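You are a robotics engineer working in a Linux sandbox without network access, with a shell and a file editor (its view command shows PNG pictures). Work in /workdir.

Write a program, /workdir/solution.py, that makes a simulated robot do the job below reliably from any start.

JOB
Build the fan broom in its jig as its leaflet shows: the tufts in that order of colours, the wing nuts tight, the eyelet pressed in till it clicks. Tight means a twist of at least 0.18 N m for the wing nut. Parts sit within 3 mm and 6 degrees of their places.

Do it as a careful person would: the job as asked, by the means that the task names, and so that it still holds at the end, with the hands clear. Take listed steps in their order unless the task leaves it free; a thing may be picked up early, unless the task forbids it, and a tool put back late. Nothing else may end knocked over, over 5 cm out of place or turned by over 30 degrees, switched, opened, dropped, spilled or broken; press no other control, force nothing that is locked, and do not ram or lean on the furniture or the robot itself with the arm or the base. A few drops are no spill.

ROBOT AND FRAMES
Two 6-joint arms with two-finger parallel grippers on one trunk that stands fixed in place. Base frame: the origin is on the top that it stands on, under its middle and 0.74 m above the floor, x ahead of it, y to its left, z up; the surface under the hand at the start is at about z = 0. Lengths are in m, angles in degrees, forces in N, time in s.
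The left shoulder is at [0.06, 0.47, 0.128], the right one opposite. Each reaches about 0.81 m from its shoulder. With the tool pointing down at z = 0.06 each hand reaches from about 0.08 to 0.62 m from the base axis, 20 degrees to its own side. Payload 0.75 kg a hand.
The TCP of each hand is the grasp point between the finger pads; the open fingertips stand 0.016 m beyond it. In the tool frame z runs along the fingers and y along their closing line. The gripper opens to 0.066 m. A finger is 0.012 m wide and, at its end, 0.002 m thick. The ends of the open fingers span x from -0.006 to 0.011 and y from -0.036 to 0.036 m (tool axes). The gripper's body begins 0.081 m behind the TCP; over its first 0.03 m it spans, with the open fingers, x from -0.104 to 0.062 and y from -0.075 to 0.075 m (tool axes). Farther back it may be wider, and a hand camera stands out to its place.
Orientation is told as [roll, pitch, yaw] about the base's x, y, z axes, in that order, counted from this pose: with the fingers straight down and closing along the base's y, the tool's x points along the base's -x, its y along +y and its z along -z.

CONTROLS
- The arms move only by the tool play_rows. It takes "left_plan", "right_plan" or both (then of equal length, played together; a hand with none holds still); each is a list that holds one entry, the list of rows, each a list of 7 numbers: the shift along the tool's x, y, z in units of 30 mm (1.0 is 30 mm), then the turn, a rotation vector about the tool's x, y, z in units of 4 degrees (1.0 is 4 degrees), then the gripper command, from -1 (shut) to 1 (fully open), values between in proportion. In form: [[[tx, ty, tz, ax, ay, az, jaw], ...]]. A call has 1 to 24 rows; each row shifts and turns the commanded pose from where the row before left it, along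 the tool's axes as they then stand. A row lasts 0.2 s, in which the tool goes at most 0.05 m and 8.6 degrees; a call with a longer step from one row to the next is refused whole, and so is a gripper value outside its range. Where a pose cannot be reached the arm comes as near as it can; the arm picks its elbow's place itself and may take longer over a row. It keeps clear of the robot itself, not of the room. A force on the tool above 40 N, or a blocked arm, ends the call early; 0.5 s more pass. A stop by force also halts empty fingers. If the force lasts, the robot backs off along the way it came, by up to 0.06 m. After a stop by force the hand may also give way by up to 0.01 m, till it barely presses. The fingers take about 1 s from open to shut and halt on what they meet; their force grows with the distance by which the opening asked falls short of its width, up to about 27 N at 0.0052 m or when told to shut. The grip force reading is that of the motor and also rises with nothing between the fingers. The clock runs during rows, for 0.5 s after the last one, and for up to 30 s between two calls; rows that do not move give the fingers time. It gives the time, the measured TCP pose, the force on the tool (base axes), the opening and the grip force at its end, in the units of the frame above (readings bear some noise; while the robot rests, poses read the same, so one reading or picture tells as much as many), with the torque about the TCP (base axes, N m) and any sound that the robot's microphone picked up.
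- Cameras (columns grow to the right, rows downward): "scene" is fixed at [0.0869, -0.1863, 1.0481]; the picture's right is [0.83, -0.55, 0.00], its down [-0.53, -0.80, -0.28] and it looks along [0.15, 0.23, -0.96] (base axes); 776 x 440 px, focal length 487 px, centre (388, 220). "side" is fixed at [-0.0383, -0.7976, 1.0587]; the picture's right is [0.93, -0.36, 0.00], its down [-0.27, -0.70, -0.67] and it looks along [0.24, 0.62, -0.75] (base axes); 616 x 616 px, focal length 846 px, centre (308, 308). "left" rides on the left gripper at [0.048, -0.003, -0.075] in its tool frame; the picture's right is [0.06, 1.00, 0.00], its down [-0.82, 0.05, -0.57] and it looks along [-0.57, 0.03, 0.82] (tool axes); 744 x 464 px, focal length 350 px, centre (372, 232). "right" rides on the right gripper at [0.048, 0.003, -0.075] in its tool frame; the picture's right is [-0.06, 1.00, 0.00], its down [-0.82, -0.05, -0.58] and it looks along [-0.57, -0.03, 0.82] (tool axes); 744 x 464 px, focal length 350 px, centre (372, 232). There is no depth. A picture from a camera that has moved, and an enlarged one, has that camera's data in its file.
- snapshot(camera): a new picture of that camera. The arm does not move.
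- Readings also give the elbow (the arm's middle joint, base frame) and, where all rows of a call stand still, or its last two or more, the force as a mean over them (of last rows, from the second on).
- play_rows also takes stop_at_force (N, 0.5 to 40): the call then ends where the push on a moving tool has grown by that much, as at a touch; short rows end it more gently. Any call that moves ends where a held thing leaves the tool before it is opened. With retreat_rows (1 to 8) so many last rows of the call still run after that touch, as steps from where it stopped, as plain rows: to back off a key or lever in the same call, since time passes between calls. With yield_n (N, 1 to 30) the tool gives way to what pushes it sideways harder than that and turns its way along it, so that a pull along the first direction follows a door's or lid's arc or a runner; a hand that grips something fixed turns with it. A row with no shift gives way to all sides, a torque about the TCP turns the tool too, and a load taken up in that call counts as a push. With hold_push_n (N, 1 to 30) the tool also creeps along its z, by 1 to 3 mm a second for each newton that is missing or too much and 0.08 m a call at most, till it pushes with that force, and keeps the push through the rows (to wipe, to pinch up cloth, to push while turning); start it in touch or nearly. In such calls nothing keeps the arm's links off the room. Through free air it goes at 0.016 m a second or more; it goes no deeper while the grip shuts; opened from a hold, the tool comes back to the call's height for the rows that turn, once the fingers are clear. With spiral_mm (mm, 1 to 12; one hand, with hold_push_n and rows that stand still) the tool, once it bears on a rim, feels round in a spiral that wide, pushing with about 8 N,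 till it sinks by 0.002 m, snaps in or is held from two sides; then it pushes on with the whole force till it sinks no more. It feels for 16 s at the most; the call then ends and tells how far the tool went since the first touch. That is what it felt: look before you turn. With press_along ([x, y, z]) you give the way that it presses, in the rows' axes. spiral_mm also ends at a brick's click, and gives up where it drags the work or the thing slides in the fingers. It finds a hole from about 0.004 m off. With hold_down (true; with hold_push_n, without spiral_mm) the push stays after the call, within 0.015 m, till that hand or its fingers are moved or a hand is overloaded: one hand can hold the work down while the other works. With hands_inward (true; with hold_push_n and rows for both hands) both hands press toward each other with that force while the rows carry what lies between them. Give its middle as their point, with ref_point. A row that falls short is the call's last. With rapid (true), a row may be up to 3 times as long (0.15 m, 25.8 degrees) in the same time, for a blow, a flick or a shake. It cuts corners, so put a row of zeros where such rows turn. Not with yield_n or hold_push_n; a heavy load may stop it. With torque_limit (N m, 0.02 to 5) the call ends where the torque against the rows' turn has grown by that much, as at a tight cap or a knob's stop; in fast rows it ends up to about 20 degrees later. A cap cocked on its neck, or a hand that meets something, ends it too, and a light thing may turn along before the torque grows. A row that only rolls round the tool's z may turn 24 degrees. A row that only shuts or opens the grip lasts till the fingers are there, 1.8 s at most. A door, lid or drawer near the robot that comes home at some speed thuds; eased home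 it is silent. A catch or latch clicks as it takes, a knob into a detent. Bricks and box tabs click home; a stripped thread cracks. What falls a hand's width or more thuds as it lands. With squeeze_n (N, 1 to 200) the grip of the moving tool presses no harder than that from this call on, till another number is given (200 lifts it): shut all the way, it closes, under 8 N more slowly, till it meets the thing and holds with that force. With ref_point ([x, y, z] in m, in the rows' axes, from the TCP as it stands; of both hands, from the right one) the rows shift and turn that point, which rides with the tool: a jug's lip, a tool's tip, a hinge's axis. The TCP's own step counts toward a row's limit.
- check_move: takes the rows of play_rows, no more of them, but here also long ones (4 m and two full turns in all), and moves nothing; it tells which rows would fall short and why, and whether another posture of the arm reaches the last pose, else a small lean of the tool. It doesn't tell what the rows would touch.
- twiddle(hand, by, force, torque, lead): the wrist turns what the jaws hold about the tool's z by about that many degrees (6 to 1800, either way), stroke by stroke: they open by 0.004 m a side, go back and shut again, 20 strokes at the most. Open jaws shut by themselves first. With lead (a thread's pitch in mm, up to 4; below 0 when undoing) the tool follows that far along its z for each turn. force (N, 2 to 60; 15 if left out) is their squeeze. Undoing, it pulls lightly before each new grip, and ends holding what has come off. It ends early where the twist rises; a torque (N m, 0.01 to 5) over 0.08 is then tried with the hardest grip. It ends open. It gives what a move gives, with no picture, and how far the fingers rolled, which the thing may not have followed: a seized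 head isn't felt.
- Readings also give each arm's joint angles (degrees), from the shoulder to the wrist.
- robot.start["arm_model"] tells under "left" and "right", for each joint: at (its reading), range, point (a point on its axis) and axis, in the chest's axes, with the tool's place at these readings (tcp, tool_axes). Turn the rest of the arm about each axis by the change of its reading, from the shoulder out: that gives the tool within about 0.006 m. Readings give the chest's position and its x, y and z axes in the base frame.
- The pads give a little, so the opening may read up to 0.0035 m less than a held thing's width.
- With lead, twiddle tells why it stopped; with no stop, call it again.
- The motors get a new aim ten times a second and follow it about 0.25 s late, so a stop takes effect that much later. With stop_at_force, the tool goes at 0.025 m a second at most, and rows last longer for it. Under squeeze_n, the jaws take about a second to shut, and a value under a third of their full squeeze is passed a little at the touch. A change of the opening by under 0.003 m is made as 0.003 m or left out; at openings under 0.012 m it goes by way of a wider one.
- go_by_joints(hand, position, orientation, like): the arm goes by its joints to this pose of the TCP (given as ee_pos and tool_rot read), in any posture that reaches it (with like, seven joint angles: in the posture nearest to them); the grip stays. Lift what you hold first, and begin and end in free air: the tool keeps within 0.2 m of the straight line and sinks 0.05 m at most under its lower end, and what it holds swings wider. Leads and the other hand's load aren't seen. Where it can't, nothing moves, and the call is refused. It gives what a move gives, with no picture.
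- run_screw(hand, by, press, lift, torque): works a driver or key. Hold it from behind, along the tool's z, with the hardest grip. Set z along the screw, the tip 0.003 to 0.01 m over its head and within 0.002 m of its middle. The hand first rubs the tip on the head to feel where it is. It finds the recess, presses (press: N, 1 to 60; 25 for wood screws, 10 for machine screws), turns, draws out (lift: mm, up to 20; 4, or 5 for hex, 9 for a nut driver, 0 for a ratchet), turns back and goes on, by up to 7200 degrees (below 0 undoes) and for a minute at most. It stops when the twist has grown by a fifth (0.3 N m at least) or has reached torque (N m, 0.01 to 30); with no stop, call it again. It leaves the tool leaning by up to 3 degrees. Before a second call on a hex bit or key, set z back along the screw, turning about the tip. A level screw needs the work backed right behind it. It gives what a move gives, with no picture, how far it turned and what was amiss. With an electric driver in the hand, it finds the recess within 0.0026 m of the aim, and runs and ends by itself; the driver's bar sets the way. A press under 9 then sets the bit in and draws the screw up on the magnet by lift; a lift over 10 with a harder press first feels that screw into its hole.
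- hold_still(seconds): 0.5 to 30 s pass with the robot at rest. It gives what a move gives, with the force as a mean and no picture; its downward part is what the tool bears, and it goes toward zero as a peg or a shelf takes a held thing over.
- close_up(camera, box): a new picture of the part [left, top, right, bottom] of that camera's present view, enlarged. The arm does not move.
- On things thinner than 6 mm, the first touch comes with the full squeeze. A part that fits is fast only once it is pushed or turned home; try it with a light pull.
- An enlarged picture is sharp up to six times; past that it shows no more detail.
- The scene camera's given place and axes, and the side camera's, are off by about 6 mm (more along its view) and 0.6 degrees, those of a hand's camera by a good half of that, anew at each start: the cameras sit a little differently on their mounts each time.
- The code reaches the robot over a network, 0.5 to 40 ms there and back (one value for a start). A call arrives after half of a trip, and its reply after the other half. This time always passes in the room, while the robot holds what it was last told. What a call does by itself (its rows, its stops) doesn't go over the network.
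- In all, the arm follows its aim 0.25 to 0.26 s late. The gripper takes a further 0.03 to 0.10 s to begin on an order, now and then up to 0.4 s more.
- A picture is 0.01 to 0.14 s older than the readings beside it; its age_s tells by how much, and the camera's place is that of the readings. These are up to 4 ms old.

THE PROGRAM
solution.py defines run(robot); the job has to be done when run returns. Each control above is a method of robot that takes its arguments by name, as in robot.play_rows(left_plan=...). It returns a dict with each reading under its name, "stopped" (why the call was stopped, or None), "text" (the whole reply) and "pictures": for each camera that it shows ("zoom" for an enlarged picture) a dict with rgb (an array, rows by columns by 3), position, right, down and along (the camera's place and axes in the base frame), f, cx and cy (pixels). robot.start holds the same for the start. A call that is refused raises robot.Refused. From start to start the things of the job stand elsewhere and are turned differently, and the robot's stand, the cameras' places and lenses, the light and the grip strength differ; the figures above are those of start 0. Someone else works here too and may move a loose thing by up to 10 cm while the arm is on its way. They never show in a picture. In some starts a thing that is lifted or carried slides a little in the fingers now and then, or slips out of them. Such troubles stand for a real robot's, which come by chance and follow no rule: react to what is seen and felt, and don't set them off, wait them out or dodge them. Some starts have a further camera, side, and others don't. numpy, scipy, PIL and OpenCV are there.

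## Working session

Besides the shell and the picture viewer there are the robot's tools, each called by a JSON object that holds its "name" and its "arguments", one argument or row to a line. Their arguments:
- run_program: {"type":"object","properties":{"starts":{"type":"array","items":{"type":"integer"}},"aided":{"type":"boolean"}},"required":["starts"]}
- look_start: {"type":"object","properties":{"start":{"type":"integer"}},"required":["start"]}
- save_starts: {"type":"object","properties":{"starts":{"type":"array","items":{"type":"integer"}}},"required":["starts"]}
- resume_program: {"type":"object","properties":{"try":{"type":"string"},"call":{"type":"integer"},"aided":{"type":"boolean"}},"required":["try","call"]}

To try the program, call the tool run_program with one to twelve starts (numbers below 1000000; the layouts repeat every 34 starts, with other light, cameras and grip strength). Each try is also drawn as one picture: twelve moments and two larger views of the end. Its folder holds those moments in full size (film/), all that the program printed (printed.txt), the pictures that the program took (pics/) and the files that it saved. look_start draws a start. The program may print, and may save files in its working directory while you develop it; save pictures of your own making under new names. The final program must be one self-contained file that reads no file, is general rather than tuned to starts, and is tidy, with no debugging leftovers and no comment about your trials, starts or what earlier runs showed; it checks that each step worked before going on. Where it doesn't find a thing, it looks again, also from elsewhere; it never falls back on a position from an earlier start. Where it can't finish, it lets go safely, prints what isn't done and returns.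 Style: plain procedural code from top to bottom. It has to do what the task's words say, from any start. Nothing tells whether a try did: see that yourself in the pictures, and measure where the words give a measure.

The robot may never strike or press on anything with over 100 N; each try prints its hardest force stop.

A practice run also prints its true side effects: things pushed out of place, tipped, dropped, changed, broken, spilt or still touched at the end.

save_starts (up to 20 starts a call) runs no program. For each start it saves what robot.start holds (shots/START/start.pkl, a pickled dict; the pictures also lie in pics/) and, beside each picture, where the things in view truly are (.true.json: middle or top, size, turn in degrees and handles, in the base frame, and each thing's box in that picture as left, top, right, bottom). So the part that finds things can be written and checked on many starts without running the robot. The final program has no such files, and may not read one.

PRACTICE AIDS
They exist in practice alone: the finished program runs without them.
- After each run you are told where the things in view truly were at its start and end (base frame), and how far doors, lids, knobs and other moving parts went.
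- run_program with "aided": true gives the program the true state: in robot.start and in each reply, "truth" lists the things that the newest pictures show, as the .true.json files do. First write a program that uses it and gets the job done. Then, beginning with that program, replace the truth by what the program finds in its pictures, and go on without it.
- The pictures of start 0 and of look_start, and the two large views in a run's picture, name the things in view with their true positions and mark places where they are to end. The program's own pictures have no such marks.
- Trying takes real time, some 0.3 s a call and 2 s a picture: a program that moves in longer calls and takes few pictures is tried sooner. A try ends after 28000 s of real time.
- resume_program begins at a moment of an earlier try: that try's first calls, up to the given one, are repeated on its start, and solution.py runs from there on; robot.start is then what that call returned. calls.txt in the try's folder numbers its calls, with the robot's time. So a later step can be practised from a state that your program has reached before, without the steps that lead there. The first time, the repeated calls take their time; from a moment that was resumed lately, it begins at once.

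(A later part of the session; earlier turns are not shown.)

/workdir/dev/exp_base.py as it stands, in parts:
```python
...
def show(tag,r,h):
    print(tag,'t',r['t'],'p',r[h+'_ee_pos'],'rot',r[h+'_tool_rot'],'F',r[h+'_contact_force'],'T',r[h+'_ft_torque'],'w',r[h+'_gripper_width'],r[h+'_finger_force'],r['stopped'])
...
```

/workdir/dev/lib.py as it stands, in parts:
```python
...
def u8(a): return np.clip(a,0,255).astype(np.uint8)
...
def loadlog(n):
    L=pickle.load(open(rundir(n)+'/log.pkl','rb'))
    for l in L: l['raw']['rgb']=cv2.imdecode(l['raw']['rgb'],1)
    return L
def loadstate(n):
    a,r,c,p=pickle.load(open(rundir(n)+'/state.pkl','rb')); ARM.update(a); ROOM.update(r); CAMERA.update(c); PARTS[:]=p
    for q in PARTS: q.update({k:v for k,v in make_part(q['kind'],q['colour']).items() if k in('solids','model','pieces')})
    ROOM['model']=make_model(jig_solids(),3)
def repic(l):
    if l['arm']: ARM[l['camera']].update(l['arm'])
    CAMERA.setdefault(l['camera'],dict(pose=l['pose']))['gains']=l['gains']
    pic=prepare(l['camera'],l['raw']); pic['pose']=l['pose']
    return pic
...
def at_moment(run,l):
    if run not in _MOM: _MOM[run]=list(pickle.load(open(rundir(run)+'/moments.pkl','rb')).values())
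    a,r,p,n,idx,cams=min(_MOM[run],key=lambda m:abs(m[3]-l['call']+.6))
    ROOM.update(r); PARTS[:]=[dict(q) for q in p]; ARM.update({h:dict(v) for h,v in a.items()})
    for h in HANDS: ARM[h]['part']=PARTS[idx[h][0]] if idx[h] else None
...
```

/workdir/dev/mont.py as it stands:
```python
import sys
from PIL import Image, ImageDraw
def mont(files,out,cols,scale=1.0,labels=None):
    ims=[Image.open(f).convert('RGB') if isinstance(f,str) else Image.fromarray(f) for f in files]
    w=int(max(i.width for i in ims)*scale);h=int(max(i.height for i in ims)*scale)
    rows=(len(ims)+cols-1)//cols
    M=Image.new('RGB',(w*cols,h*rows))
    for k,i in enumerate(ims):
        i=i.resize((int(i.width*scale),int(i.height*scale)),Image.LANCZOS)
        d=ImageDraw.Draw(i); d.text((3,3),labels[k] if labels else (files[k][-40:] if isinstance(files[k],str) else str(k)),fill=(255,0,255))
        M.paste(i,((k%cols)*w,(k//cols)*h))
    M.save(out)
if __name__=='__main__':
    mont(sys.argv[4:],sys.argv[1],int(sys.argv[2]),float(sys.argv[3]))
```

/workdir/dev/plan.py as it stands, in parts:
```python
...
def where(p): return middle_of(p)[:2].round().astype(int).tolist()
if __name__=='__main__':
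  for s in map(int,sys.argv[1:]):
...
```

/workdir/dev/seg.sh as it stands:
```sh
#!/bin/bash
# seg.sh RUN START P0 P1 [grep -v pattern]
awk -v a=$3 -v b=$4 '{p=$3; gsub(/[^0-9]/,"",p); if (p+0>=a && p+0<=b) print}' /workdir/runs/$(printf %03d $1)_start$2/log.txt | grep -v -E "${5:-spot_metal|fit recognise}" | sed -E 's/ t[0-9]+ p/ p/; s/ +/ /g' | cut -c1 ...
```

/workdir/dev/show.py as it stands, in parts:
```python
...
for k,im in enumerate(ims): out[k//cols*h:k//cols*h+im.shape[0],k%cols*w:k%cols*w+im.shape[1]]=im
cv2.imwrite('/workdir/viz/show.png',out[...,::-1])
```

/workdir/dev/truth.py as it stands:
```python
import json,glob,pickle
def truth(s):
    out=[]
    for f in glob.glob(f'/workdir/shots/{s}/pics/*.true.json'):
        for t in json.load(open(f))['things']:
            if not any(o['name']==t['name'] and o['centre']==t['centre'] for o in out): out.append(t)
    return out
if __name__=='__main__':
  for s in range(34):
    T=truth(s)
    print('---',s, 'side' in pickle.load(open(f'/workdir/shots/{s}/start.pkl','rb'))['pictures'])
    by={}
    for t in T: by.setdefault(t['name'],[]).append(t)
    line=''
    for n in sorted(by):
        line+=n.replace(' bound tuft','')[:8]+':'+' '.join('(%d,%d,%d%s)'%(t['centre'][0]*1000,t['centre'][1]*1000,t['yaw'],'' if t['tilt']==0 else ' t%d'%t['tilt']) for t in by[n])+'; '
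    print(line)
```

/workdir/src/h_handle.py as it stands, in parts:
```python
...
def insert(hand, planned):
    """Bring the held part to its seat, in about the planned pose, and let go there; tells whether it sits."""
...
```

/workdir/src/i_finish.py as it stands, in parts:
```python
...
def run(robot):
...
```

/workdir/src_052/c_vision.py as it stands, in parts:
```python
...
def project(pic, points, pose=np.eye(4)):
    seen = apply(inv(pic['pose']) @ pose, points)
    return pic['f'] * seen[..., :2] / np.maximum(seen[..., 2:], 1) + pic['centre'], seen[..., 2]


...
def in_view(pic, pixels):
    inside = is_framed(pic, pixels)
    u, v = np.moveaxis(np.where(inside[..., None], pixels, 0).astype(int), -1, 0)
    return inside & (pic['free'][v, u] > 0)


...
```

```bash
cd /workdir; W=200 dev/seg.sh 55 143 118 160 'spot_metal|fit recognise|sink|lower|held' | head -90
```

```text
[441 p120] scan right missing []
[441 p120] search True [('washer', ([483, -122, 1], 0, 0))]
[449 p122] fit_both [ 483. -122. 1.] -> [ 483. -125. 1.] 0.62
[449 p122] fit_both [ 483. -125. 1.] -> [ 483. -125. 1.] 0.57
[449 p122] fit_both [ 485. -130. 13.] -> [ 483. -125. 1.] 0.61
[449 p122] fit_both [ 486. -133. 24.] -> [ 483. -125. 1.] 0.62
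[449 p122] fit_both [ 487. -136. 35.] -> [ 488. -135. 33.] 0.15
[449 p122] fit_both [ 488. -139. 46.] -> [ 490. -138. 44.] 0.11
[449 p122] fit_both [ 483. -125. 1.] -> [ 483. -125. 1.] 0.54
[449 p122] fit_both [ 478. -121. 13.] -> [ 483. -125. 1.] 0.58
[449 p122] fit_both [ 476. -119. 24.] -> [ 483. -125. 1.] 0.65
[449 p122] fit_both [ 473. -116. 35.] -> [ 478. -121. 19.] 0.16
[449 p122] fit_both [ 470. -114. 46.] -> [ 476. -119. 28.] 0.15
[449 p122] inspect ([483, -125, 1], -5, 0) [0. 0. 1.] [] cpu 3.5
[449 p122] plan ===== washer ([483, -125, 1], -5, 0) right seat w22/34 lean 7,7 cost 0
[453 p123] recognise washer 1.30 [ 483. -125. 1.]
[453 p123] fit refit washer 0.74 78 [ 0.3 -0.4 -1.9 2.4 6.2 0.2]
[453 p123] find_again ([483, -125, 1], -121, 0)
[457 p124] fit refit washer 0.81 157 [-0.8 0.4 0.9 0. -0.1 0.3]
[457 p124] fit refit washer 0.77 150 [-0.8 0.4 0.9 0.1 -0.2 2.4]
[464 p124] WATCH [(-1, [0, 0], 'r0.0'), (-1, [-23, 179], 'r179.9')] ['play_rows', 'play_rows', 'play']
[465 p124] WATCH [(-1, [0, 0], 'r0.0'), (-1, [-23, 179], 'r179.9')] ['play_rows', 'play_rows', 'play']
[466 p124] WATCH [(-1, [0, 0], 'r0.0'), (-1, [-23, 179], 'r179.9')] ['take', 'take_close', 'close_look']
[467 p124] WATCH [(-1, [0, 0], 'r0.0'), (-1, [-23, 179], 'r179.9')] ['take', 'take_close', 'close_look']
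[468 p125] pick True width 20.6
[468 p125] WATCH [(-1, [0, 0], 'r0.0'), (-1, [-23, 179], 'r179.9')] ['play_rows', 'play', 'glide']
[469 p125] WATCH [(-1, [0, 0], 'r0.0'), (-1, [-23, 179], 'r179.9')] ['resync', 'play_rows', 'play']
[470 p125] DROPPED TROUBLE drop washer at [ 99. -35. 49.]
[470 p125] WATCH [(-1, [0, 0], 'r0.0'), (-1, [-23, 179], 'r179.9')] ['play_rows', 'play_rows', 'play']
[471 p125] WATCH [(-1, [0, 0], 'r0.0'), (-1, [-23, 179], 'r179.9')] ['play_rows', 'play_rows', 'play']
[472 p125] WATCH [(-1, [0, 0], 'r0.0'), (-1, [-23, 179], 'r179.9')] ['play_rows', 'play_rows', 'play']
[473 p125] WATCH [(-1, [0, 0], 'r0.0'), (-1, [-23, 179], 'r179.9')] ['resync', 'travel', 'sweep']
[474 p125] WATCH [(-1, [0, 0], 'r0.0'), (-1, [-23, 179], 'r179.9')] ['take', 'scan', 'search']
[475 p125] WATCH [(-1, [0, 0], 'r0.0'), (-1, [-23, 179], 'r179.9')] ['take', 'scan', 'search']
[476 p126] WATCH [(-1, [0, 0], 'r0.0'), (-1, [-23, 179], 'r179.9')] ['take', 'take_close', 'scan']
[477 p126] WATCH [(-1, [0, 0], 'r0.0'), (-1, [-23, 179], 'r179.9')] ['take', 'take_close', 'scan']
[478 p127] recognise washer 1.37 [ 481. -132. 9.]
[478 p127] WATCH [(-1, [0, 0], 'r0.0'), (-1, [-23, 179], 'r179.9')] ['take', 'take_close', 'scan']
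[479 p127] WATCH [(-1, [0, 0], 'r0.0'), (-1, [-23, 179], 'r179.9')] ['take', 'take_close', 'scan']
[480 p128] WATCH [(-1, [0, 0], 'r0.0'), (-1, [-23, 179], 'r179.9')] ['take', 'take_close', 'scan']
[481 p128] WATCH [(-1, [0, 0], 'r0.0'), (-1, [-23, 179], 'r179.9')] ['take', 'take_close', 'scan']
[482 p129] WATCH [(-1, [0, 0], 'r0.0'), (-1, [-23, 179], 'r179.9')] ['take', 'take_close', 'scan']
[483 p129] WATCH [(-1, [0, 0], 'r0.0'), (-1, [-23, 179], 'r179.9')] ['take', 'take_close', 'scan']
[484 p130] WATCH [(-1, [0, 0], 'r0.0'), (-1, [-23, 179], 'r179.9')] ['take', 'take_close', 'scan']
[485 p130] WATCH [(-1, [0, 0], 'r0.0'), (-1, [-23, 179], 'r179.9')] ['take', 'take_close', 'scan']
[486 p131] scan right missing []
[486 p131] search True [('washer', ([482, -122, 1], 0, 0))]
[486 p131] WATCH [(-1, [0, 0], 'r0.0'), (-1, [-23, 179], 'r179.9')] ['play_rows', 'play_rows', 'play']
[487 p131] WATCH [(-1, [0, 0], 'r0.0'), (-1, [-23, 179], 'r179.9')] ['resync', 'travel', 'look_from']
[488 p131] WATCH [(-1, [0, 0], 'r0.0'), (-1, [-23, 179], 'r179.9')] ['take', 'take_close', 'inspect']
[489 p131] WATCH [(-1, [0, 0], 'r0.0'), (-1, [-23, 179], 'r179.9')] ['take', 'take_close', 'inspect']
[490 p132] WATCH [(-1, [0, 0], 'r0.0'), (-1, [-23, 179], 'r179.9')] ['play_rows', 'play_rows', 'play']
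[491 p132] WATCH [(-1, [0, 0], 'r0.0'), (-1, [-23, 179], 'r179.9')] ['resync', 'travel', 'look_from']
[492 p132] WATCH [(-1, [0, 0], 'r0.0'), (-1, [-23, 179], 'r179.9')] ['take', 'take_close', 'inspect']
[493 p132] WATCH [(-1, [0, 0], 'r0.0'), (-1, [-23, 179], 'r179.9')] ['take', 'take_close', 'inspect']
[494 p133] fit_both [ 482. -122. 1.] -> [ 482. -124. 1.] 0.63
[494 p133] fit_both [ 482. -124. 1.] -> [ 482. -124. 1.] 0.62
[494 p133] fit_both [ 484. -129. 13.] -> [ 482. -124. 1.] 0.64
[494 p133] fit_both [ 485. -132. 24.] -> [ 482. -124. 1.] 0.65
[494 p133] fit_both [ 486. -135. 35.] -> [ 488. -135. 37.] 0.08
[494 p133] fit_both [ 486. -139. 46.] -> [ 487. -138. 46.] 0.16
[494 p133] fit_both [ 482. -124. 1.] -> [ 482. -124. 1.] 0.65
[494 p133] fit_both [ 477. -121. 13.] -> [ 482. -124. 1.] 0.61
[494 p133] fit_both [ 474. -118. 24.] -> [ 482. -125. 1.] 0.63
[494 p133] fit_both [ 472. -116. 35.] -> [ 477. -121. 19.] 0.16
[494 p133] fit_both [ 467. -113. 46.] -> [ 464. -113. 56.] 0.09
[494 p133] inspect ([482, -124, 3], -3, 8) [-0.14 0. 0.99] [('err', [-2, 3, 2], -168.0, 180)] cpu 3.4
[494 p133] plan ===== washer ([482, -124, 3], -3, 8) right seat w22/34 lean 4,7 cost 0
[494 p133] WATCH [(-1, [0, 0], 'r0.0'), (-1, [-23, 179], 'r179.9')] ['play_rows', 'play_rows', 'play']
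[495 p133] WATCH [(-1, [0, 0], 'r0.0'), (-1, [-23, 179], 'r179.9')] ['resync', 'travel', 'pick']
[496 p133] WATCH [(-1, [0, 0], 'r0.0'), (-1, [-23, 179], 'r179.9')] ['take', 'take_close', 'close_look']
[497 p133] WATCH [(-1, [0, 0], 'r0.0'), (-1, [-23, 179], 'r179.9')] ['take', 'take_close', 'close_look']
[498 p134] recognise washer 1.28 [ 482. -124. 3.]
[498 p134] fit refit washer 0.75 80 [ 0.3 -0.6 -2.4 2.2 -0.3 -2.9]
[498 p134] fit refit washer 0.72 75 [ 0.3 -0.5 -2.1 1. -8.7 -1.9]
[498 p134] fit refit washer 0.77 80 [ 0.4 -0.6 -2.4 -4.1 -6. 0.5]
[498 p134] fit refit washer 0.75 79 [ 0.4 -0.7 -2.5 -2.8 2.3 -0.4]
[498 p134] fit refit washer 0.72 76 [ 0.5 -0.7 -2.9 3.7 7.3 1.1]
[498 p134] fit refit washer 0.59 56 [ 0.4 -0.6 -3. 4.3 1.8 -2.4]
[498 p134] fit refit washer 0.72 76 [ 0.3 -0.6 -2.6 5.6 -4. -3.2]
[498 p134] find_again ([482, -125, 1], -120, 0)
[498 p134] WATCH [(-1, [0, 0], 'r0.0'), (-1, [-23, 179], 'r179.9')] ['play_rows', 'play_rows', 'play']
[499 p134] WATCH [(-1, [0, 0], 'r0.0'), (-1, [-23, 179], 'r179.9')] ['take', 'take_close', 'close_look']
[500 p134] WATCH [(-1, [0, 0], 'r0.0'), (-1, [-23, 179], 'r179.9')] ['take', 'take_close', 'close_look']
[501 p135] fit refit washer 0.76 148 [-1.1 0.5 0.9 0. -0.2 0.2]
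[501 p135] fit refit washer 0.77 149 [-1.1 0.5 0.9 -0. -0.2 0.3]
[501 p135] WATCH [(-1, [0, 0], 'r0.0'), (-1, [-23, 179], 'r179.9')] ['play_rows', 'play_rows', 'play']
[502 p135] WATCH [(-1, [0, 0], 'r0.0'), (-1, [-23, 179], 'r179.9')] ['play_rows', 'play_rows', 'play']
[503 p135] WATCH [(-1, [0, 0], 'r0.0'), (-1, [-23, 179], 'r179.9')] ['play_rows', 'play_rows', 'play']
[504 p135] WATCH [(-1, [0, 0], 'r0.0'), (-1, [-23, 179], 'r179.9')] ['play_rows', 'play_rows', 'play']
```

```bash
cd /workdir; sed -i 's/spot_metal|fit recognise}/spot_metal|fit recognise|WATCH|fit_both|sink|lower|look_at_seat|fit refit}/' dev/seg.sh; W=150 dev/seg.sh 55 143 134 200 | head -70
```

```text
[498 p134] recognise washer 1.28 [ 482. -124. 3.]
[498 p134] find_again ([482, -125, 1], -120, 0)
[510 p135] STOP stopped in row 3 (right hand): the held thing left the tool; the commanded pose is now the measured one ['play_rows', 'play_rows', 'pl
[511 p135] look_in_hand TROUBLE the washer slipped out of the fingers
[511 p135] check_hold TROUBLE the washer slipped out of the fingers
[511 p135] pick TROUBLE the washer slipped out of the fingers
[511 p135] bring TROUBLE the washer slipped out of the fingers
[519 p137] recognise washer 1.37 [ 481. -130. 9.]
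[527 p141] scan right missing []
[527 p141] search True [('washer', ([482, -121, 1], 1, 0))]
[535 p143] inspect ([482, -123, 1], 2, 0) [0. 0. 1.] [('err', [-2, 2, 0], 172.0, 180)] cpu 3.7
[535 p143] plan ===== washer ([482, -123, 1], 2, 0) right seat w22/34 lean 0,0 cost 0 cpu 2.2
[540 p144] recognise washer 1.41 [ 482. -123. 1.]
[540 p144] find_again ([482, -123, 1], 44, 0)
[552 p145] pick TROUBLE the fingers missed the washer
[552 p145] bring TROUBLE the fingers missed the washer
[552 p145] plan ===== washer ([482, -123, 1], 44, 0) right seat w22/34 lean 0,0 cost 0
[557 p146] recognise washer 1.14 [ 482. -123. 1.]
[557 p146] find_again ([484, -122, 1], -135, 0)
[570 p148] held ['pick'] [ 2.9 -0.1 -0.2] SLID 0.80/1 [('err', [-2, 2, 1], 'tilt 1/180')]
[570 p148] pick True width 19.2
[571 p148] STOP stopped in row 7 (right hand): the held thing left the tool; the commanded pose is now the measured one ['play_rows', 'play_rows', 'pl
[572 p148] travel TROUBLE the right arm did not get there: stopped in row 7 (right hand): the held thing left the tool; the commanded pose is now the 
[572 p148] try_seat TROUBLE the right arm did not get there: stopped in row 7 (right hand): the held thing left the tool; the commanded pose is now th
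[572 p148] insert TROUBLE the right arm did not get there: stopped in row 7 (right hand): the held thing left the tool; the commanded pose is now the 
[572 p148] bring TROUBLE the right arm did not get there: stopped in row 7 (right hand): the held thing left the tool; the commanded pose is now the m
[579 p150] recognise washer 1.47 [ 471. -124. 9.]
[579 p150] scan right missing []
[579 p150] search True [('washer', ([471, -117, 1], 0, 0))]
[587 p152] inspect ([471, -120, 1], -1, 0) [0. 0. 1.] [('err', [-2, 2, 0], 82.0, 180)] cpu 4.1
[587 p152] plan ===== washer ([471, -120, 1], -1, 0) right seat w22/34 lean 7,7 cost 0
[591 p153] recognise washer 1.15 [ 471. -120. 1.]
[591 p153] find_again ([472, -121, 1], -120, 0)
[607 p154] pick TROUBLE the fingers missed the washer
[607 p154] bring TROUBLE the fingers missed the washer
[607 p154] plan ===== washer ([472, -121, 1], -120, 0) right seat w22/34 lean 7,7 cost 0
[612 p155] recognise washer 1.53 [ 472. -121. 1.]
[612 p155] find_again ([468, -120, 1], 60, 0)
[612 p155] pick False width 66.1
[612 p155] RESULT washer drops 2 298 s the fingers missed the washer
[637 p155] plan ===== nut ([214, -154, 7], -168, 90) left rest [ 110. -163.] w36/50 lean 40,40 cost 0 cpu 9.9
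[643 p156] recognise nut 1.63 [ 214. -154. 7.]
[643 p156] find_again ([217, -153, 7], -167, 90) cpu 2.0
[643 p156] pick False width 66.1 cpu 2.1
[675 p156] plan ===== nut ([217, -153, 7], -167, 90) left rest [ 110. -163.] w36/50 lean 40,39 cost 0 cpu 9.8
[679 p157] recognise nut 1.65 [ 217. -153. 7.]
[679 p157] find_again ([217, -154, 7], -167, 90)
[694 p159] held ['pick'] [ 0.1 -0.1 0.1] 0.90/1 [('err', [0, 2, -1], 'tilt 89/90')]
[694 p159] pick True width 34.7
[699 p160] held ['put_down'] [-0. -0. 0.3] 0.89/1 [('err', [0, 0, -1], 'tilt 10/10')]
[706 p161] recognise nut 1.31 [ 110. -164. 11.]
[706 p161] find_again ([112, -162, 10], -41, 0)
[708 p161] plan ===== nut ([112, -162, 10], -41, 0) right seat w14/28 lean 19,19 cost 0
[714 p162] recognise nut 1.40 [ 112. -162. 10.]
[714 p162] find_again ([111, -163, 10], -41, 0)
[728 p164] held ['pick'] [-0.8 0.2 -0. ] 0.90/1 [('err', [-2, 0, 1], 'tilt 0/0')]
[728 p164] pick True width 12.9
[733 p165] held ['look_past'] [ 0. 0.1 -0.2] 0.85/2 [('err', [-2, 2, 1], 'tilt 0/1')]
[737 p167] find_mark [-0.2 -0.1]
[744 p168] held ['try_seat'] [0. 0. 0.1] 0.85/1 [('err', [-3, 1, 1], 'tilt 0/0')]
[752 p169] held ['try_seat'] [-0. 0.2 -0.2] 0.83/1 [('err', [-3, 2, 1], 'tilt 0/0')]
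[752 p169] try_seat True (-0.2, 0)
[759 p171] check_seat True [-0. -0.5 0.7 -0.4 -0. -0.8] [([468, -14, 61], -165.0, 0, [0.051, 0.071])]
[759 p171] RESULT nut drops 0 124 s ok
[786 p171] plan ===== nut ([479, -365, 7], -13, 90) right rest [110. 157.] w36/50 lean 34,45 cost 0 cpu 4.9
[791 p172] recognise nut 1.50 [ 479. -365. 7.]
[791 p172] find_again ([481, -366, 7], -13, 90)
[804 p174] held ['pick'] [-0.2 -0. 0.2] 0.94/1 [('err', [0, 1, 1], 'tilt 90/90')]
[804 p174] pick True width 34.7
[809 p175] held ['put_down'] [-0. 0.1 -0.2] 0.87/1 [('err', [-3, -2, -1], 'tilt 10/10')]
```

```bash
cd /workdir; MAX=700 python3 dev/sum.py 55 | sed 's/drop //g'; grep -h RESULT runs/055*/log.txt | grep -v "drops 0" | awk '{print $5,$6,$7,$8,$9,$10,$11,$12,$13,$14,$15}' | sort | awk '{printf "%s; ", $0} END {print ""}' | cut -c1-3000
```

```text
== 138 S Gl@29 BL@34{blue tuft at [ -1. 125.  58.]}{left arm did not get there: held thing}-s!{blue tuft was not found}-s!{blue tuft was not found}-s!{blue tuft was not found}-s!{blue tuft was not found}-s!{blue tuft was not found}-s!{blue tuft was not found}-s!{blue tuft was not found}-s!{blue tuft was not found} real 1946 s
== 140 S cR@159{clamp at [-18. 115. 116.]}{right arm did not get there: held thin}s!{clamp was not found}s!{clamp was not found}s!{clamp was not found}s!{clamp was not found}s!{clamp was not found}s!{clamp was not found}s!{clamp was not found}s!{clamp was not found} real 2134 s
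== 141 S BL@25+ YL@34+ YL@43{yellow tuft at [-178.  394.   59.]}{left arm did not get there: held thing}SI YL@49+ RL@58+ RL@67~+ GL@76+ GL@85xx+ cR@102+ wR@112{washer at [ 129. -165.   33.]}{washer slipped out of fingers}SI wR@124{washer at [ 126. -137.   68.]}{right arm did not get there: held thin}SI wR@137{right arm did not get there: stopped in ro}SI wR@145? wR@146~x~{washer sits askew in fingers} wR@155+ wR@165{washer at [ 78.  15. 101.]}{right arm did not get there: held thin}SI wR@178~{washer at [128. -68.  66.]}{right arm did not get there: held thin}s!{washer was not found}s!{washer was not found}s!{washer was not found}SI wR@902+ wR@912{washer was not where it had
== 143 S cR@32+ wR@42+ wR@52{washer at [ 13. 103. 107.]}{right arm did not get there: held thin}SI wR@78{washer at [127.  -4.  21.]}{washer slipped out of fingers}SI wR@84{fingers missed washer} wR@86~+ wR@96{washer at [26.  3. 86.]}{right arm did not get there: held thin}SI wR@110{fingers missed washer} wR@112{washer was not where it had been seen}SI wR@122{washer at [ 99. -35.  49.]}{right arm did not get there: held thin}SI wR@133{washer slipped out of fingers}SI wR@143{fingers missed washer} wR@145~{right arm did not get there: stopped in ro}SI wR@152{fingers missed washer} wR@154? nl@155? nl@156 nR@161+ nr@171 nL@176{nut at [12. 62. 80.]}{left arm did not get there: he
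== 145 S cR@30{clamp at [  46. -109.  101.]}{right arm did not get there: held thin}SI cR@36+ wR@46{washer at [ 136. -100.   77.]}{right arm did not get there: held thin}SI wR@55{washer at [81. 74. 61.]}{washer slipped out of fingers}-SI- wL@65{fingers missed washer} wL@67+ wR@77{washer was not where it had been seen}SI wR@91+ wR@101{washer was not where it had been seen}SI wR@113{washer at [21. -8. 84.]}{right arm did not get there: held thin}s!{washer was not found}s!{washer was not found}s!{washer was not found}s!{washer was not found}s!{washer was not found}s!{washer was not found}s!{washer was not found} real 3479 s
== 146 S cR@26{clamp at [ -82. -284.   71.]}{right arm did not get there: held thin}SI cR@30{clamp was not where it had been seen}SI cr@32 cL@37+ wR@47{washer at [129. -86.  59.]}{right arm did not get there: held thin}SI wR@56~{washer at [126. -73.  50.]}{right arm did not get there: held thin}SI wR@64+ wR@74{washer was not where it had been seen}SI wR@80{washer at [ 77. -17.  77.]}{right arm did not get there: held thin}SI wR@90{washer at [ 11. 104. 100.]}{right arm did not get there: held thin}SI- wL@98+ wR@108{washer was not where it had been seen}s!{washer was not found}s!{washer was not found}s!{washer was not found}s!{washer was not found}s!{washer was not found}s!{w
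== 148 S cR@45{clamp at [ -10. -374.   26.]}{clamp slipped out of fingers}SI cR@48+ wR@58{washer at [ 126. -117.   34.]}{washer slipped out of fingers}SI wR@64{washer at [ 128. -152.   35.]}{washer slipped out of fingers}SI wR@70+ wR@80{washer was not where it had been seen}SI wR@85{washer at [-0. 60. 73.]}{right arm did not get there: held thin}SI wR@92+ wR@102{washer at [ 76. -11.  85.]}{right arm did not get there: held thin}SI wR@109[ the force on the tool pa]{washer slipped out of fingers}SI wR@118{washer was gone when hand came down}SI wR@127? wR@128{washer was gone when hand came down}SI wR@137{washer at [44.  2. 92.]}{right arm did not get there: held thin}SI w
== 149 S cR@29{right arm did not get there: stopped in ro}SI cR@35+ wR@45{washer at [128. -76.  74.]}{right arm did not get there: held thin}SI wR@52{washer at [94. 70. 98.]}{right arm did not get there: held thin}-SI wR@62~+ wR@72{washer at [66. 33. 94.]}{right arm did not get there: held thin}SI wR@83~{washer at [118.  -6.  50.]}{right arm did not get there: held thin}SI wR@95+ wR@105{washer was not where it had been seen}SI wR@115{washer at [119.  -7.  22.]}{washer slipped out of fingers}SI wR@125{washer at [-87.  88.  76.]}{washer slipped out of fingers}-SI wL@137~{left arm did not get there: stopped in row}SI wL@146{fingers missed washer} wR@148x+ nl@163<thud>{dro
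== 151 S cR@24+ wR@34{washer at [127. -70.  84.]}{right arm did not get there: held thin}SI wR@42{washer at [128. -70.  32.]}{washer slipped out of fingers}SI wR@48+ wR@58+ wR@68{washer at [ 123. -178.   33.]}{washer slipped out of fingers}SI wR@79{washer at [  87. -103.   74.]}{right arm did not get there: held thin}SI wR@86+ nr@96 nR@101x+ nr@116 nl@121 nL@126{nut at [-323.  215.   67.]}{left arm did not get there: held thing}SI nL@136+ nr@146 nR@151{nut at [-62.  63.  84.]}{right arm did not get there: held thin}SI nr@158 nL@163+ eR@173{eyelet at [  44. -156.   78.]}{right arm did not get there: held thin}SI eR@212{eyelet was not where it had been seen}SI eR@23
== 152 S cR@25{clamp at [ 88. -47.  94.]}{right arm did not get there: held thin}SI cR@31+ wR@41{washer at [90. 84. 75.]}{washer slipped out of fingers}-SI wL@55{washer at [ 76.  95. 102.]}{left arm did not get there: held thing}SI wL@70+ wR@80? wR@81? wR@82+ wR@92{washer at [50.  5. 81.]}{right arm did not get there: held thin}SI wR@100{washer at [ 77. -12.  33.]}{washer slipped out of fingers}SI wR@107? wR@108+ nr@118{nut at [-240.  -84.   64.]}{right arm did not get there: held thin}SI nR@128+ nr@138 nL@143{nut at [ 13.  63. 107.]}{left arm did not get there: held thing}SI nwr@150 nr@155 nR@160+ nr@170? nr@171{nut at [ -96. -158.   64.]}{right arm did not 
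== 154 S cR@21{clamp at [ 14. 102. 113.]}{right arm did not get there: held thin}-SI cR@27{clamp was not where it had been seen}SI cr@31 cR@36- cL@46+ wR@56{washer at [134.  -1.  91.]}{right arm did not get there: held thin}SI wR@67{washer at [118. -76.  73.]}{right arm did not get there: held thin}SI wR@74+ wR@84{washer at [129. -67.  60.]}{right arm did not get there: held thin}SI wR@91{washer at [ 97. -30.  73.]}{right arm did not get there: held thin}SI wR@99? wR@100{washer was gone when hand came down}SI wR@108? wR@109{washer was gone when hand came down}SI wR@118? wR@119{washer was gone when hand came down}SI wR@125? wR@126{washer was not where it had been seen}SI wR@
== 156 S Gl@32 BL@37+ YL@46+ YL@55+ RL@64+ RL@73+ GL@82{green tuft was not where it had been seen}SI GL@85+ GR@94+ cR@103{clamp at [ 72.  68. 108.]}{right arm did not get there: held thin}SI cR@109+ wR@119+ wR@129{washer at [-21.  95.  90.]}{right arm did not get there: held thin}SI wR@136{washer at [-0. 83. 73.]}{washer slipped out of fingers}-SI- wL@146+ wR@156{washer at [ 21.  46. 100.]}{right arm did not get there: held thin}SI wR@166{washer at [-63.  62. 101.]}{right arm did not get there: held thin}s!{washer was not found}s!{washer was not found}s!{washer was not found}s!{washer was not found}s!{washer was not found}{time} real 3701 s
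blue tuft drops 1 1495 s the blue tuft was not; clamp drops 1 111 s ok     ; clamp drops 1 112 s ok     ; clamp drops 1 1428 s the clamp was not found ; clamp drops 1 203 s ok     ; clamp drops 1 235 s ok     ; clamp drops 1 73 s ok     ; clamp drops 1 99 s ok     ; eyelet drops 2 171 s ok     ; eyelet drops 2 296 s ok     ; eyelet drops 2 343 s ok     ; eyelet drops 2 360 s the eyelet lies where no hand; nut drops 1 114 s ok     ; nut drops 1 132 s ok     ; nut drops 1 185 s ok     ; nut drops 1 190 s ok     ; nut drops 1 192 s ok     ; nut drops 1 224 s ok     ; nut drops 1 244 s ok     ; nut drops 1 244 s ok     ; nut drops 1 267 s ok     ; nut drops 1 616 s the right arm did not get; washer drops 1 119 s ok     ; washer drops 1 2698 s the washer was not found ; washer drops 2 121 s ok     ; washer drops 2 1312 s ok     ; washer drops 2 133 s ok     ; washer drops 2 138 s ok     ; washer drops 2 140 s ok     ; washer drops 2 141 s ok     ; washer drops 2 145 s ok     ; washer drops 2 148 s ok     ; washer drops 2 149 s ok     ; washer drops 2 154 s ok     ; washer drops 2 166 s ok     ; washer drops 2 179 s ok     ; washer drops 2 193 s ok     ; washer drops 2 200 s ok     ; washer drops 2 229 s the washer was gone when the; washer drops 2 233 s ok     ; washer drops 2 267 s the fingers missed the washer ; washer drops 2 269 s ok     ; washer drops 2 298 s the fingers missed the washer ; washer drops 2 312 s ok     ; yellow tuft drops 1 87 s ok    ; 
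```

```bash
cd /workdir; for a in "145 113 135" "146 106 125" "156 166 185" "141 178 195"; do set -- $a; echo "== $1"; W=130 dev/seg.sh 55 $1 $2 $3 | grep -v -E "travel|try_seat|insert|bring|STOP" | head -16; done
```

```text
== 145
[429 p113] inspect ([484, -269, 3], -1, 10) [-0.14 -0.09 0.99] [('err', [-1, 2, 2], -69.0, 180)] cpu 3.6
[429 p113] plan ===== washer ([484, -269, 3], -1, 10) right seat w22/34 lean 5,7 cost 0
[433 p114] recognise washer 1.41 [ 484. -269. 3.]
[433 p114] find_again ([485, -270, 1], -90, 0)
[448 p116] held ['pick'] [-0.4 -0.3 0.2] 0.86/1 [('err', [-2, 1, 1], 'tilt 0/180')]
[448 p116] pick True width 19.4
[450 p116] DROPPED TROUBLE drop washer at [21. -8. 84.]
[462 p120] scan right missing ['washer']
[476 p126] scan right missing ['washer']
[484 p128] scan left missing ['washer']
[491 p133] recognise washer 0.79 [ 445. -166. 9.]
== 146
[508 p108] fit find_in_seat washer 0.76 136 [-0.2 -0.4 0.9 0. 0.1 -0.2]
[508 p108] check_seat True [ 0.1 -1.2 0.9 -0.1 -0. -0.2] [([384, -6, 44], -39.0, 180, [0.043, 0.045])]
[508 p108] RESULT washer drops 2 166 s ok
[508 p108] plan ===== washer ([506, -166, 13], 0, 0) right seat w22/34 lean 0,0 cost 0 cpu 2.3
[514 p109] find_again TROUBLE the washer was not where it had been seen
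[514 p109] pick TROUBLE the washer was not where it had been seen
[521 p111] recognise washer 0.72 [ 519. -210. 9.]
[535 p118] scan right missing ['washer']
== 156
[972 p166] inspect ([408, -142, 13], 0, 0) [0. 0. 1.] [('err', [-3, 1, 0], -95.0, 0)] cpu 3.4
[972 p166] plan ===== washer ([408, -142, 13], 0, 0) right seat w22/34 lean 0,0 cost 0 cpu 2.0
[976 p167] recognise washer 1.34 [ 408. -142. 13.]
[976 p167] find_again ([409, -141, 13], 0, 0)
[990 p169] held ['pick'] [ 0.3 -0.1 -0.3] 0.77/1 [('err', [-3, 0, 2], 'tilt 1/0')]
[990 p169] pick True width 20.6
[992 p169] DROPPED TROUBLE drop washer at [-63. 62. 101.]
[1005 p173] recognise washer 0.77 [ 297. -106. 9.]
[1005 p173] scan right missing ['washer']
[1023 p180] scan left missing ['washer']
[1033 p184] scan left missing ['washer']
== 141
[1268 p178] inspect ([508, -163, 13], 2, 0) [0. 0. 1.] [('err', [-2, -8, 0], -90.0, 0)] cpu 4.1
[1268 p178] plan ===== washer ([508, -163, 13], 2, 0) right seat w22/34 lean 7,7 cost 0
[1272 p179] recognise washer 1.46 [ 508. -163. 13.]
[1272 p179] find_again ([508, -163, 13], 29, 0)
[1286 p181] held ['pick'] [ 2.4 0.2 -0.5] SLID 0.68/1 [('err', [-3, -9, 1], 'tilt 1/0')]
[1286 p181] pick True width 19.5
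[1288 p181] DROPPED TROUBLE drop washer at [128. -68. 66.]
[1298 p184] recognise washer 1.43 [ 509. -164. 9.]
[1312 p191] scan right missing ['washer']
[1318 p193] recognise washer 1.25 [ 511. -160. 9.]
```

```bash
cd /workdir; cat > /tmp/crop.py <<'E'
# crops around a true position in all logged pictures in a range
from lib import *
def crops(run,p0,p1,pt,size=45,out=150,maxn=12):
    loadstate(run); L=loadlog(run); ims=[]
    for i in range(p0,min(p1,len(L))):
        l=L[i]; at_moment(run,l); pic=repic(l); px,d=project(pic,np.array([pt],float))
        if d[0]>20 and in_view(pic,px)[0]:
            h=size*pic['f']/d[0]; M=np.array([[out/2/h,0,out/2-px[0,0]*out/2/h],[0,out/2/h,out/2-px[0,1]*out/2/h]])
            im=cv2.warpAffine(u8(pic['rgb']),M,(out,out),flags=cv2.INTER_CUBIC)
            cv2.putText(im,'%d:%d %s %.1fpx'%(run[1],i,l['camera'][:2],pic['f']/d[0]),(2,12),0,.4,(255,255,0),1); ims.append(im)
    ims=ims[:maxn]
    return np.hstack(ims+[np.zeros((out,out,3),np.uint8)]*(maxn-len(ims)))
if __name__=='__main__':
    rows=[crops((55,145),116,150,(451,-163,7),30,200,7),crops((55,146),108,130,(523,-211,7),30,200,7),crops((55,156),169,200,(297,-104,13),30,200,7),crops((55,141),181,215,(478,-112,8),30,200,7)]
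    cv2.imwrite('/workdir/viz/show.png',np.vstack(rows)[...,::-1])
E
cp /tmp/crop.py dev/crop.py; cd dev; python3 crop.py
```

```text
(no output)
```

View /workdir/viz/show.png

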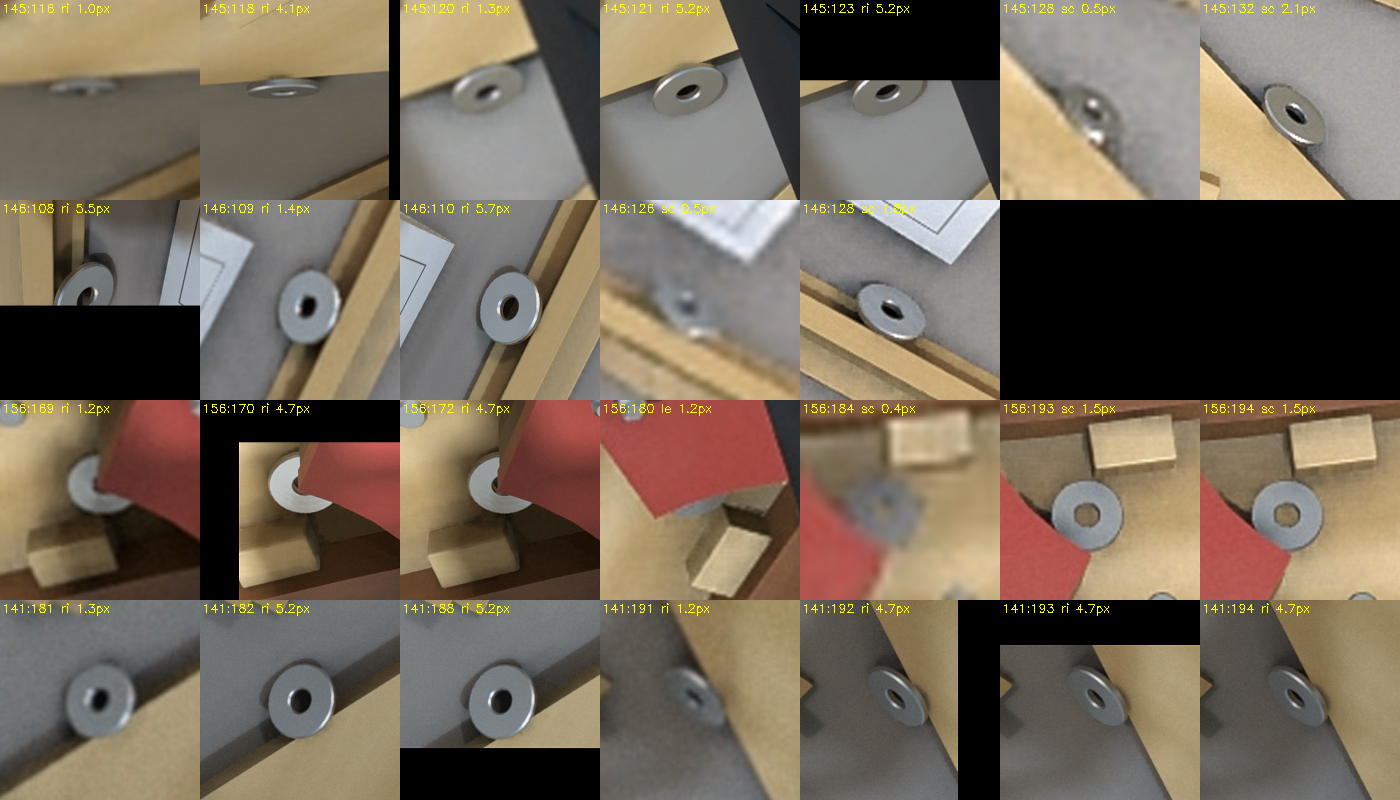

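```bash
cd /workdir/dev; cat > /tmp/c2.py <<'E'
import sys; sys.path.insert(0,'/workdir/dev')
from crop import *
rows=[crops((55,138),37,75,(271,132,18),130,280,5),crops((55,140),162,200,(368,-71,36),130,280,5),crops((55,151),233,260,(234,-307,11),60,280,5)]
cv2.imwrite('/workdir/viz/show.png',np.vstack(rows)[...,::-1])
E
python3 /tmp/c2.py; cd ..; for a in "138 36 60" "140 160 175" "151 230 260"; do set -- $a; echo "== $1"; W=130 dev/seg.sh 55 $1 $2 $3 | grep -v -E "travel|try_seat|insert|bring|STOP" | head -22; done
```

```text
== 138
[121 p37] held ['pick'] [ 0.1 -0.4 -1.5] 0.89/1 [('err', [0, -1, -2], 'tilt 1/0')]
[121 p37] pick True width 12.7
[123 p37] DROPPED TROUBLE drop blue tuft at [ -1. 125. 58.]
[125 p37] check_seat False unseen [([271, 132, 18], -115.0, 172, [0.0, 0.037])]
[129 p38] scan left missing ['tuft']
[135 p39] scan right missing ['tuft']
[139 p40] scan right missing ['tuft']
[142 p41] scan scene missing ['tuft']
[143 p42] scan side missing ['tuft'] cpu 3.0
[147 p43] scan left missing ['tuft']
[151 p44] scan left missing ['tuft']
[155 p45] scan left missing ['tuft']
[159 p46] scan left missing ['tuft']
[163 p47] scan left missing ['tuft']
[167 p48] scan left missing ['tuft']
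[171 p49] scan left missing ['tuft']
[175 p50] scan left missing ['tuft']
[179 p51] scan left missing ['tuft']
[184 p52] scan left missing ['tuft']
[189 p53] scan left missing ['tuft']
[195 p54] scan right missing ['tuft']
[199 p55] scan right missing ['tuft']
== 140
[348 p160] fit fit_coloured clamp 0.87 123 [ 1.2 1. 0.4 0.1 -0.1 2.3]
[348 p160] fit fit_coloured clamp 0.87 123 [ 2.4 -0.4 0.4 0.1 -0.1 -2.7]
[348 p160] find_again ([258, -305, 4], -3, 0)
[364 p162] held ['pick'] [ 1. -0.1 0.3] 0.93/1 [('err', [-4, -1, 0], 'tilt 0/0')]
[364 p162] pick True width 55.4
[366 p162] DROPPED TROUBLE drop clamp at [-18. 115. 116.]
[372 p163] scan right missing ['clamp']
[378 p164] scan left missing ['clamp']
[382 p165] scan left missing ['clamp']
[385 p166] scan scene missing ['clamp'] cpu 2.4
[386 p167] scan side missing ['clamp']
[390 p168] scan right missing ['clamp']
[394 p169] scan right missing ['clamp']
[398 p170] scan right missing ['clamp']
[402 p171] scan right missing ['clamp']
[407 p172] scan right missing ['clamp']
[411 p173] scan right missing ['clamp']
[415 p174] scan right missing ['clamp']
[419 p175] scan right missing ['clamp']
== 151
[1318 p230] inspect ([491, -307, 11], 86, 67) [-0.03 0.92 0.4 ] [('err', [2, -1, 1], 130.0, 67)] cpu 17.9
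[1318 p230] plan ===== eyelet ([491, -307, 11], 86, 67) right seat w23/35 lean 28,40 cost 0
[1322 p231] recognise eyelet 0.72 [ 491. -307. 11.]
[1322 p231] find_again ([491, -307, 11], -90, 67)
[1335 p233] held ['pick'] [ 0. -0.1 0.1] 0.92/1 [('err', [2, -2, 0], 'tilt 67/67')]
[1335 p233] pick True width 21.1 cpu 2.6
[1337 p233] DROPPED TROUBLE drop eyelet at [ -1. -102. 92.]
[1345 p235] fit find_in_seat eyelet 0.15 31 [-0.7 -0.4 1.7 -1.2 -0.3 1.3]
[1351 p237] fit find_in_seat eyelet 0.17 35 [-0.7 0.7 -3.1 -0.9 -1.5 0.1]
[1357 p239] fit find_in_seat eyelet 0.12 25 [ 0.7 0.3 -0. -1. -1.3 -0.9]
[1357 p239] check_seat False unseen [([234, -307, 11], 75.0, 180, [0.0, 0.021])] cpu 2.1
[1375 p247] scan right missing ['eyelet'] cpu 6.1
[1385 p251] scan right missing ['eyelet'] cpu 5.2
[1403 p259] scan right missing ['eyelet'] cpu 5.6
```

View /workdir/viz/show.png

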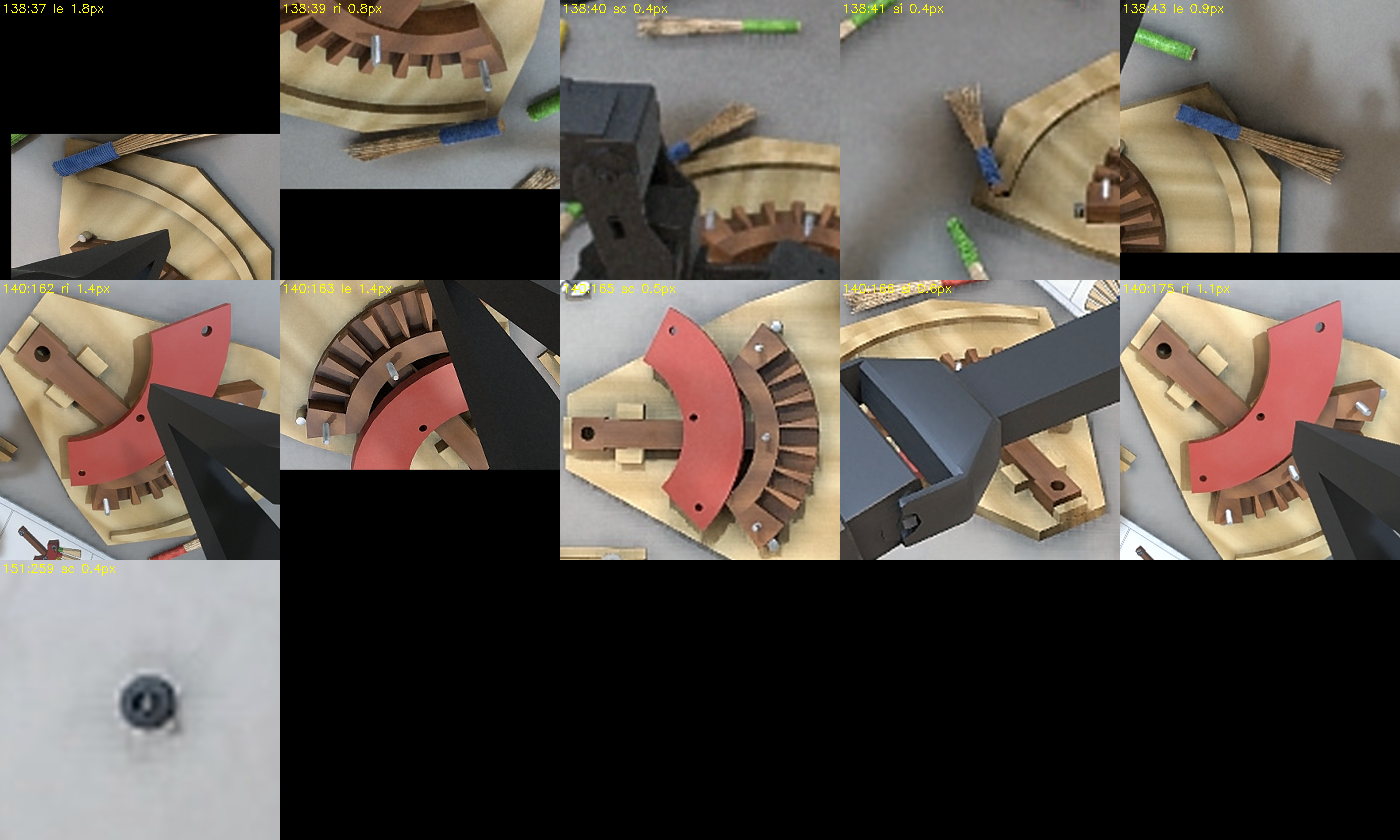

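```bash
cd /workdir; W=130 dev/seg.sh 55 151 259 300 | grep -v -E "travel|try_seat|insert|bring|STOP" | head -32; W=130 dev/seg.sh 55 151 173 230 | grep -v -E "travel|try_seat|insert|bring|STOP|scan" | head -32
```

```text
[1403 p259] scan right missing ['eyelet'] cpu 5.6
[1407 p261] recognise eyelet 1.73 [ 245. -306. 9.]
[1407 p261] scan scene missing []
[1407 p261] search True [('eyelet', ([240, -305, 14], 1, 0))] cpu 18.7
[1407 p261] inspect ([240, -305, 14], 1, 0) [0. 0. 1.] [('err', [6, 2, 0], 75.0, 180)]
[1411 p261] plan ===== eyelet ([240, -305, 14], 1, 0) right seat w23/35 lean 0,0 cost 0
[1415 p262] recognise eyelet 1.79 [ 240. -305. 14.]
[1415 p262] find_again ([235, -306, 7], -1, 0)
[1415 p262] pick False width 65.7
[1423 p262] plan TROUBLE no plan ([235, -306, 7], -1, 0) cpu 5.4
[1429 p264] recognise eyelet 1.70 [ 241. -310. 9.]
[1429 p264] scan right missing []
[1429 p264] search True [('eyelet', ([236, -306, 7], 1, 0))]
[1429 p264] inspect ([236, -306, 7], 1, 0) [ 0. 0. -1.] [('err', [2, 1, 0], 75.0, 180)]
[1437 p264] plan TROUBLE no plan ([236, -306, 7], 1, 0) cpu 4.7
[1443 p266] recognise eyelet 1.73 [ 241. -312. 9.]
[1443 p266] scan right missing []
[1443 p266] search True [('eyelet', ([235, -306, 7], -1, 0))]
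[1443 p266] inspect ([235, -306, 7], -1, 0) [ 0. 0. -1.] [('err', [1, 1, 0], 75.0, 180)]
[1451 p266] plan TROUBLE no plan ([235, -306, 7], -1, 0) cpu 4.5
[1457 p268] recognise eyelet 1.75 [ 241. -312. 9.]
[1457 p268] scan right missing []
[1457 p268] search True [('eyelet', ([235, -306, 7], 0, 0))]
[1457 p268] inspect ([235, -306, 7], 0, 0) [ 0. 0. -1.] [('err', [1, 1, 0], 75.0, 180)]
[1465 p268] plan TROUBLE no plan ([235, -306, 7], 0, 0) cpu 4.8
[1471 p270] recognise eyelet 1.77 [ 241. -310. 9.]
[1471 p270] scan right missing []
[1471 p270] search True [('eyelet', ([236, -306, 7], -1, 0))]
[1471 p270] inspect ([236, -306, 7], -1, 0) [ 0. 0. -1.] [('err', [2, 1, 0], 75.0, 180)]
[1479 p270] plan TROUBLE no plan ([236, -306, 7], -1, 0) cpu 5.1
[1479 p270] RESULT eyelet drops 2 360 s the eyelet lies where no hand can take it
[1481 p270] real 2202 s, in calls 1469 s
[1177 p173] check_seat True [-0.3 -0. 1.2 -0.2 0. 0. ] [([302, -14, 61], -120.0, 0, [0.051, 0.071])]
[1177 p173] RESULT nut drops 1 224 s ok
[1177 p173] plan ===== eyelet ([477, -359, 14], -1, 0) right seat w23/35 lean 0,0 cost 0
[1183 p174] recognise eyelet 1.66 [ 477. -359. 14.]
[1183 p174] find_again ([474, -360, 14], -166, 0)
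[1197 p176] held ['pick'] [-0.2 0.1 0. ] 0.83/1 [('err', [1, -1, 1], 'tilt 0/0')]
[1197 p176] pick True width 21.6
[1199 p176] DROPPED TROUBLE drop eyelet at [ 44. -156. 78.]
[1225 p186] recognise eyelet 0.90 [ 481. -302. 9.]
[1239 p192] recognise eyelet 0.84 [ 497. -312. 9.]
[1251 p198] recognise eyelet 1.11 [ 495. -308. 9.]
[1252 p199] recognise eyelet 1.01 [297. 556. 9.]
[1254 p201] recognise eyelet 0.85 [251. 558. 9.]
[1257 p204] recognise eyelet 0.68 [ 259. -478. 9.]
[1257 p204] recognise eyelet 0.91 [301. 580. 9.]
[1263 p210] recognise eyelet 0.68 [163. 430. 9.]
[1263 p210] search True [('eyelet', ([499, -301, 24], 64, 90))] cpu 32.9
[1271 p212] inspect ([499, -301, 24], 64, 90) [0. 1. 0.] [('err', [10, 5, 14], 130.0, 67)] cpu 19.6
[1271 p212] plan ===== eyelet ([499, -301, 24], 64, 90) right seat w23/35 lean 56,39 cost 0 cpu 5.6
[1276 p213] recognise eyelet 0.72 [ 499. -301. 24.]
[1276 p213] find_again TROUBLE the eyelet was not where it had been seen
[1276 p213] pick TROUBLE the eyelet was not where it had been seen
[1282 p215] recognise eyelet 0.77 [ 495. -312. 9.]
[1286 p217] recognise eyelet 0.65 [ 459. -286. 9.]
[1298 p222] recognise eyelet 1.20 [ 493. -308. 9.]
[1300 p223] recognise eyelet 1.13 [ 479. -306. 9.]
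[1310 p228] search True [('eyelet', ([490, -306, 12], 93, 90))] cpu 9.8
[1318 p230] inspect ([491, -307, 11], 86, 67) [-0.03 0.92 0.4 ] [('err', [2, -1, 1], 130.0, 67)] cpu 17.9
[1318 p230] plan ===== eyelet ([491, -307, 11], 86, 67) right seat w23/35 lean 28,40 cost 0
```

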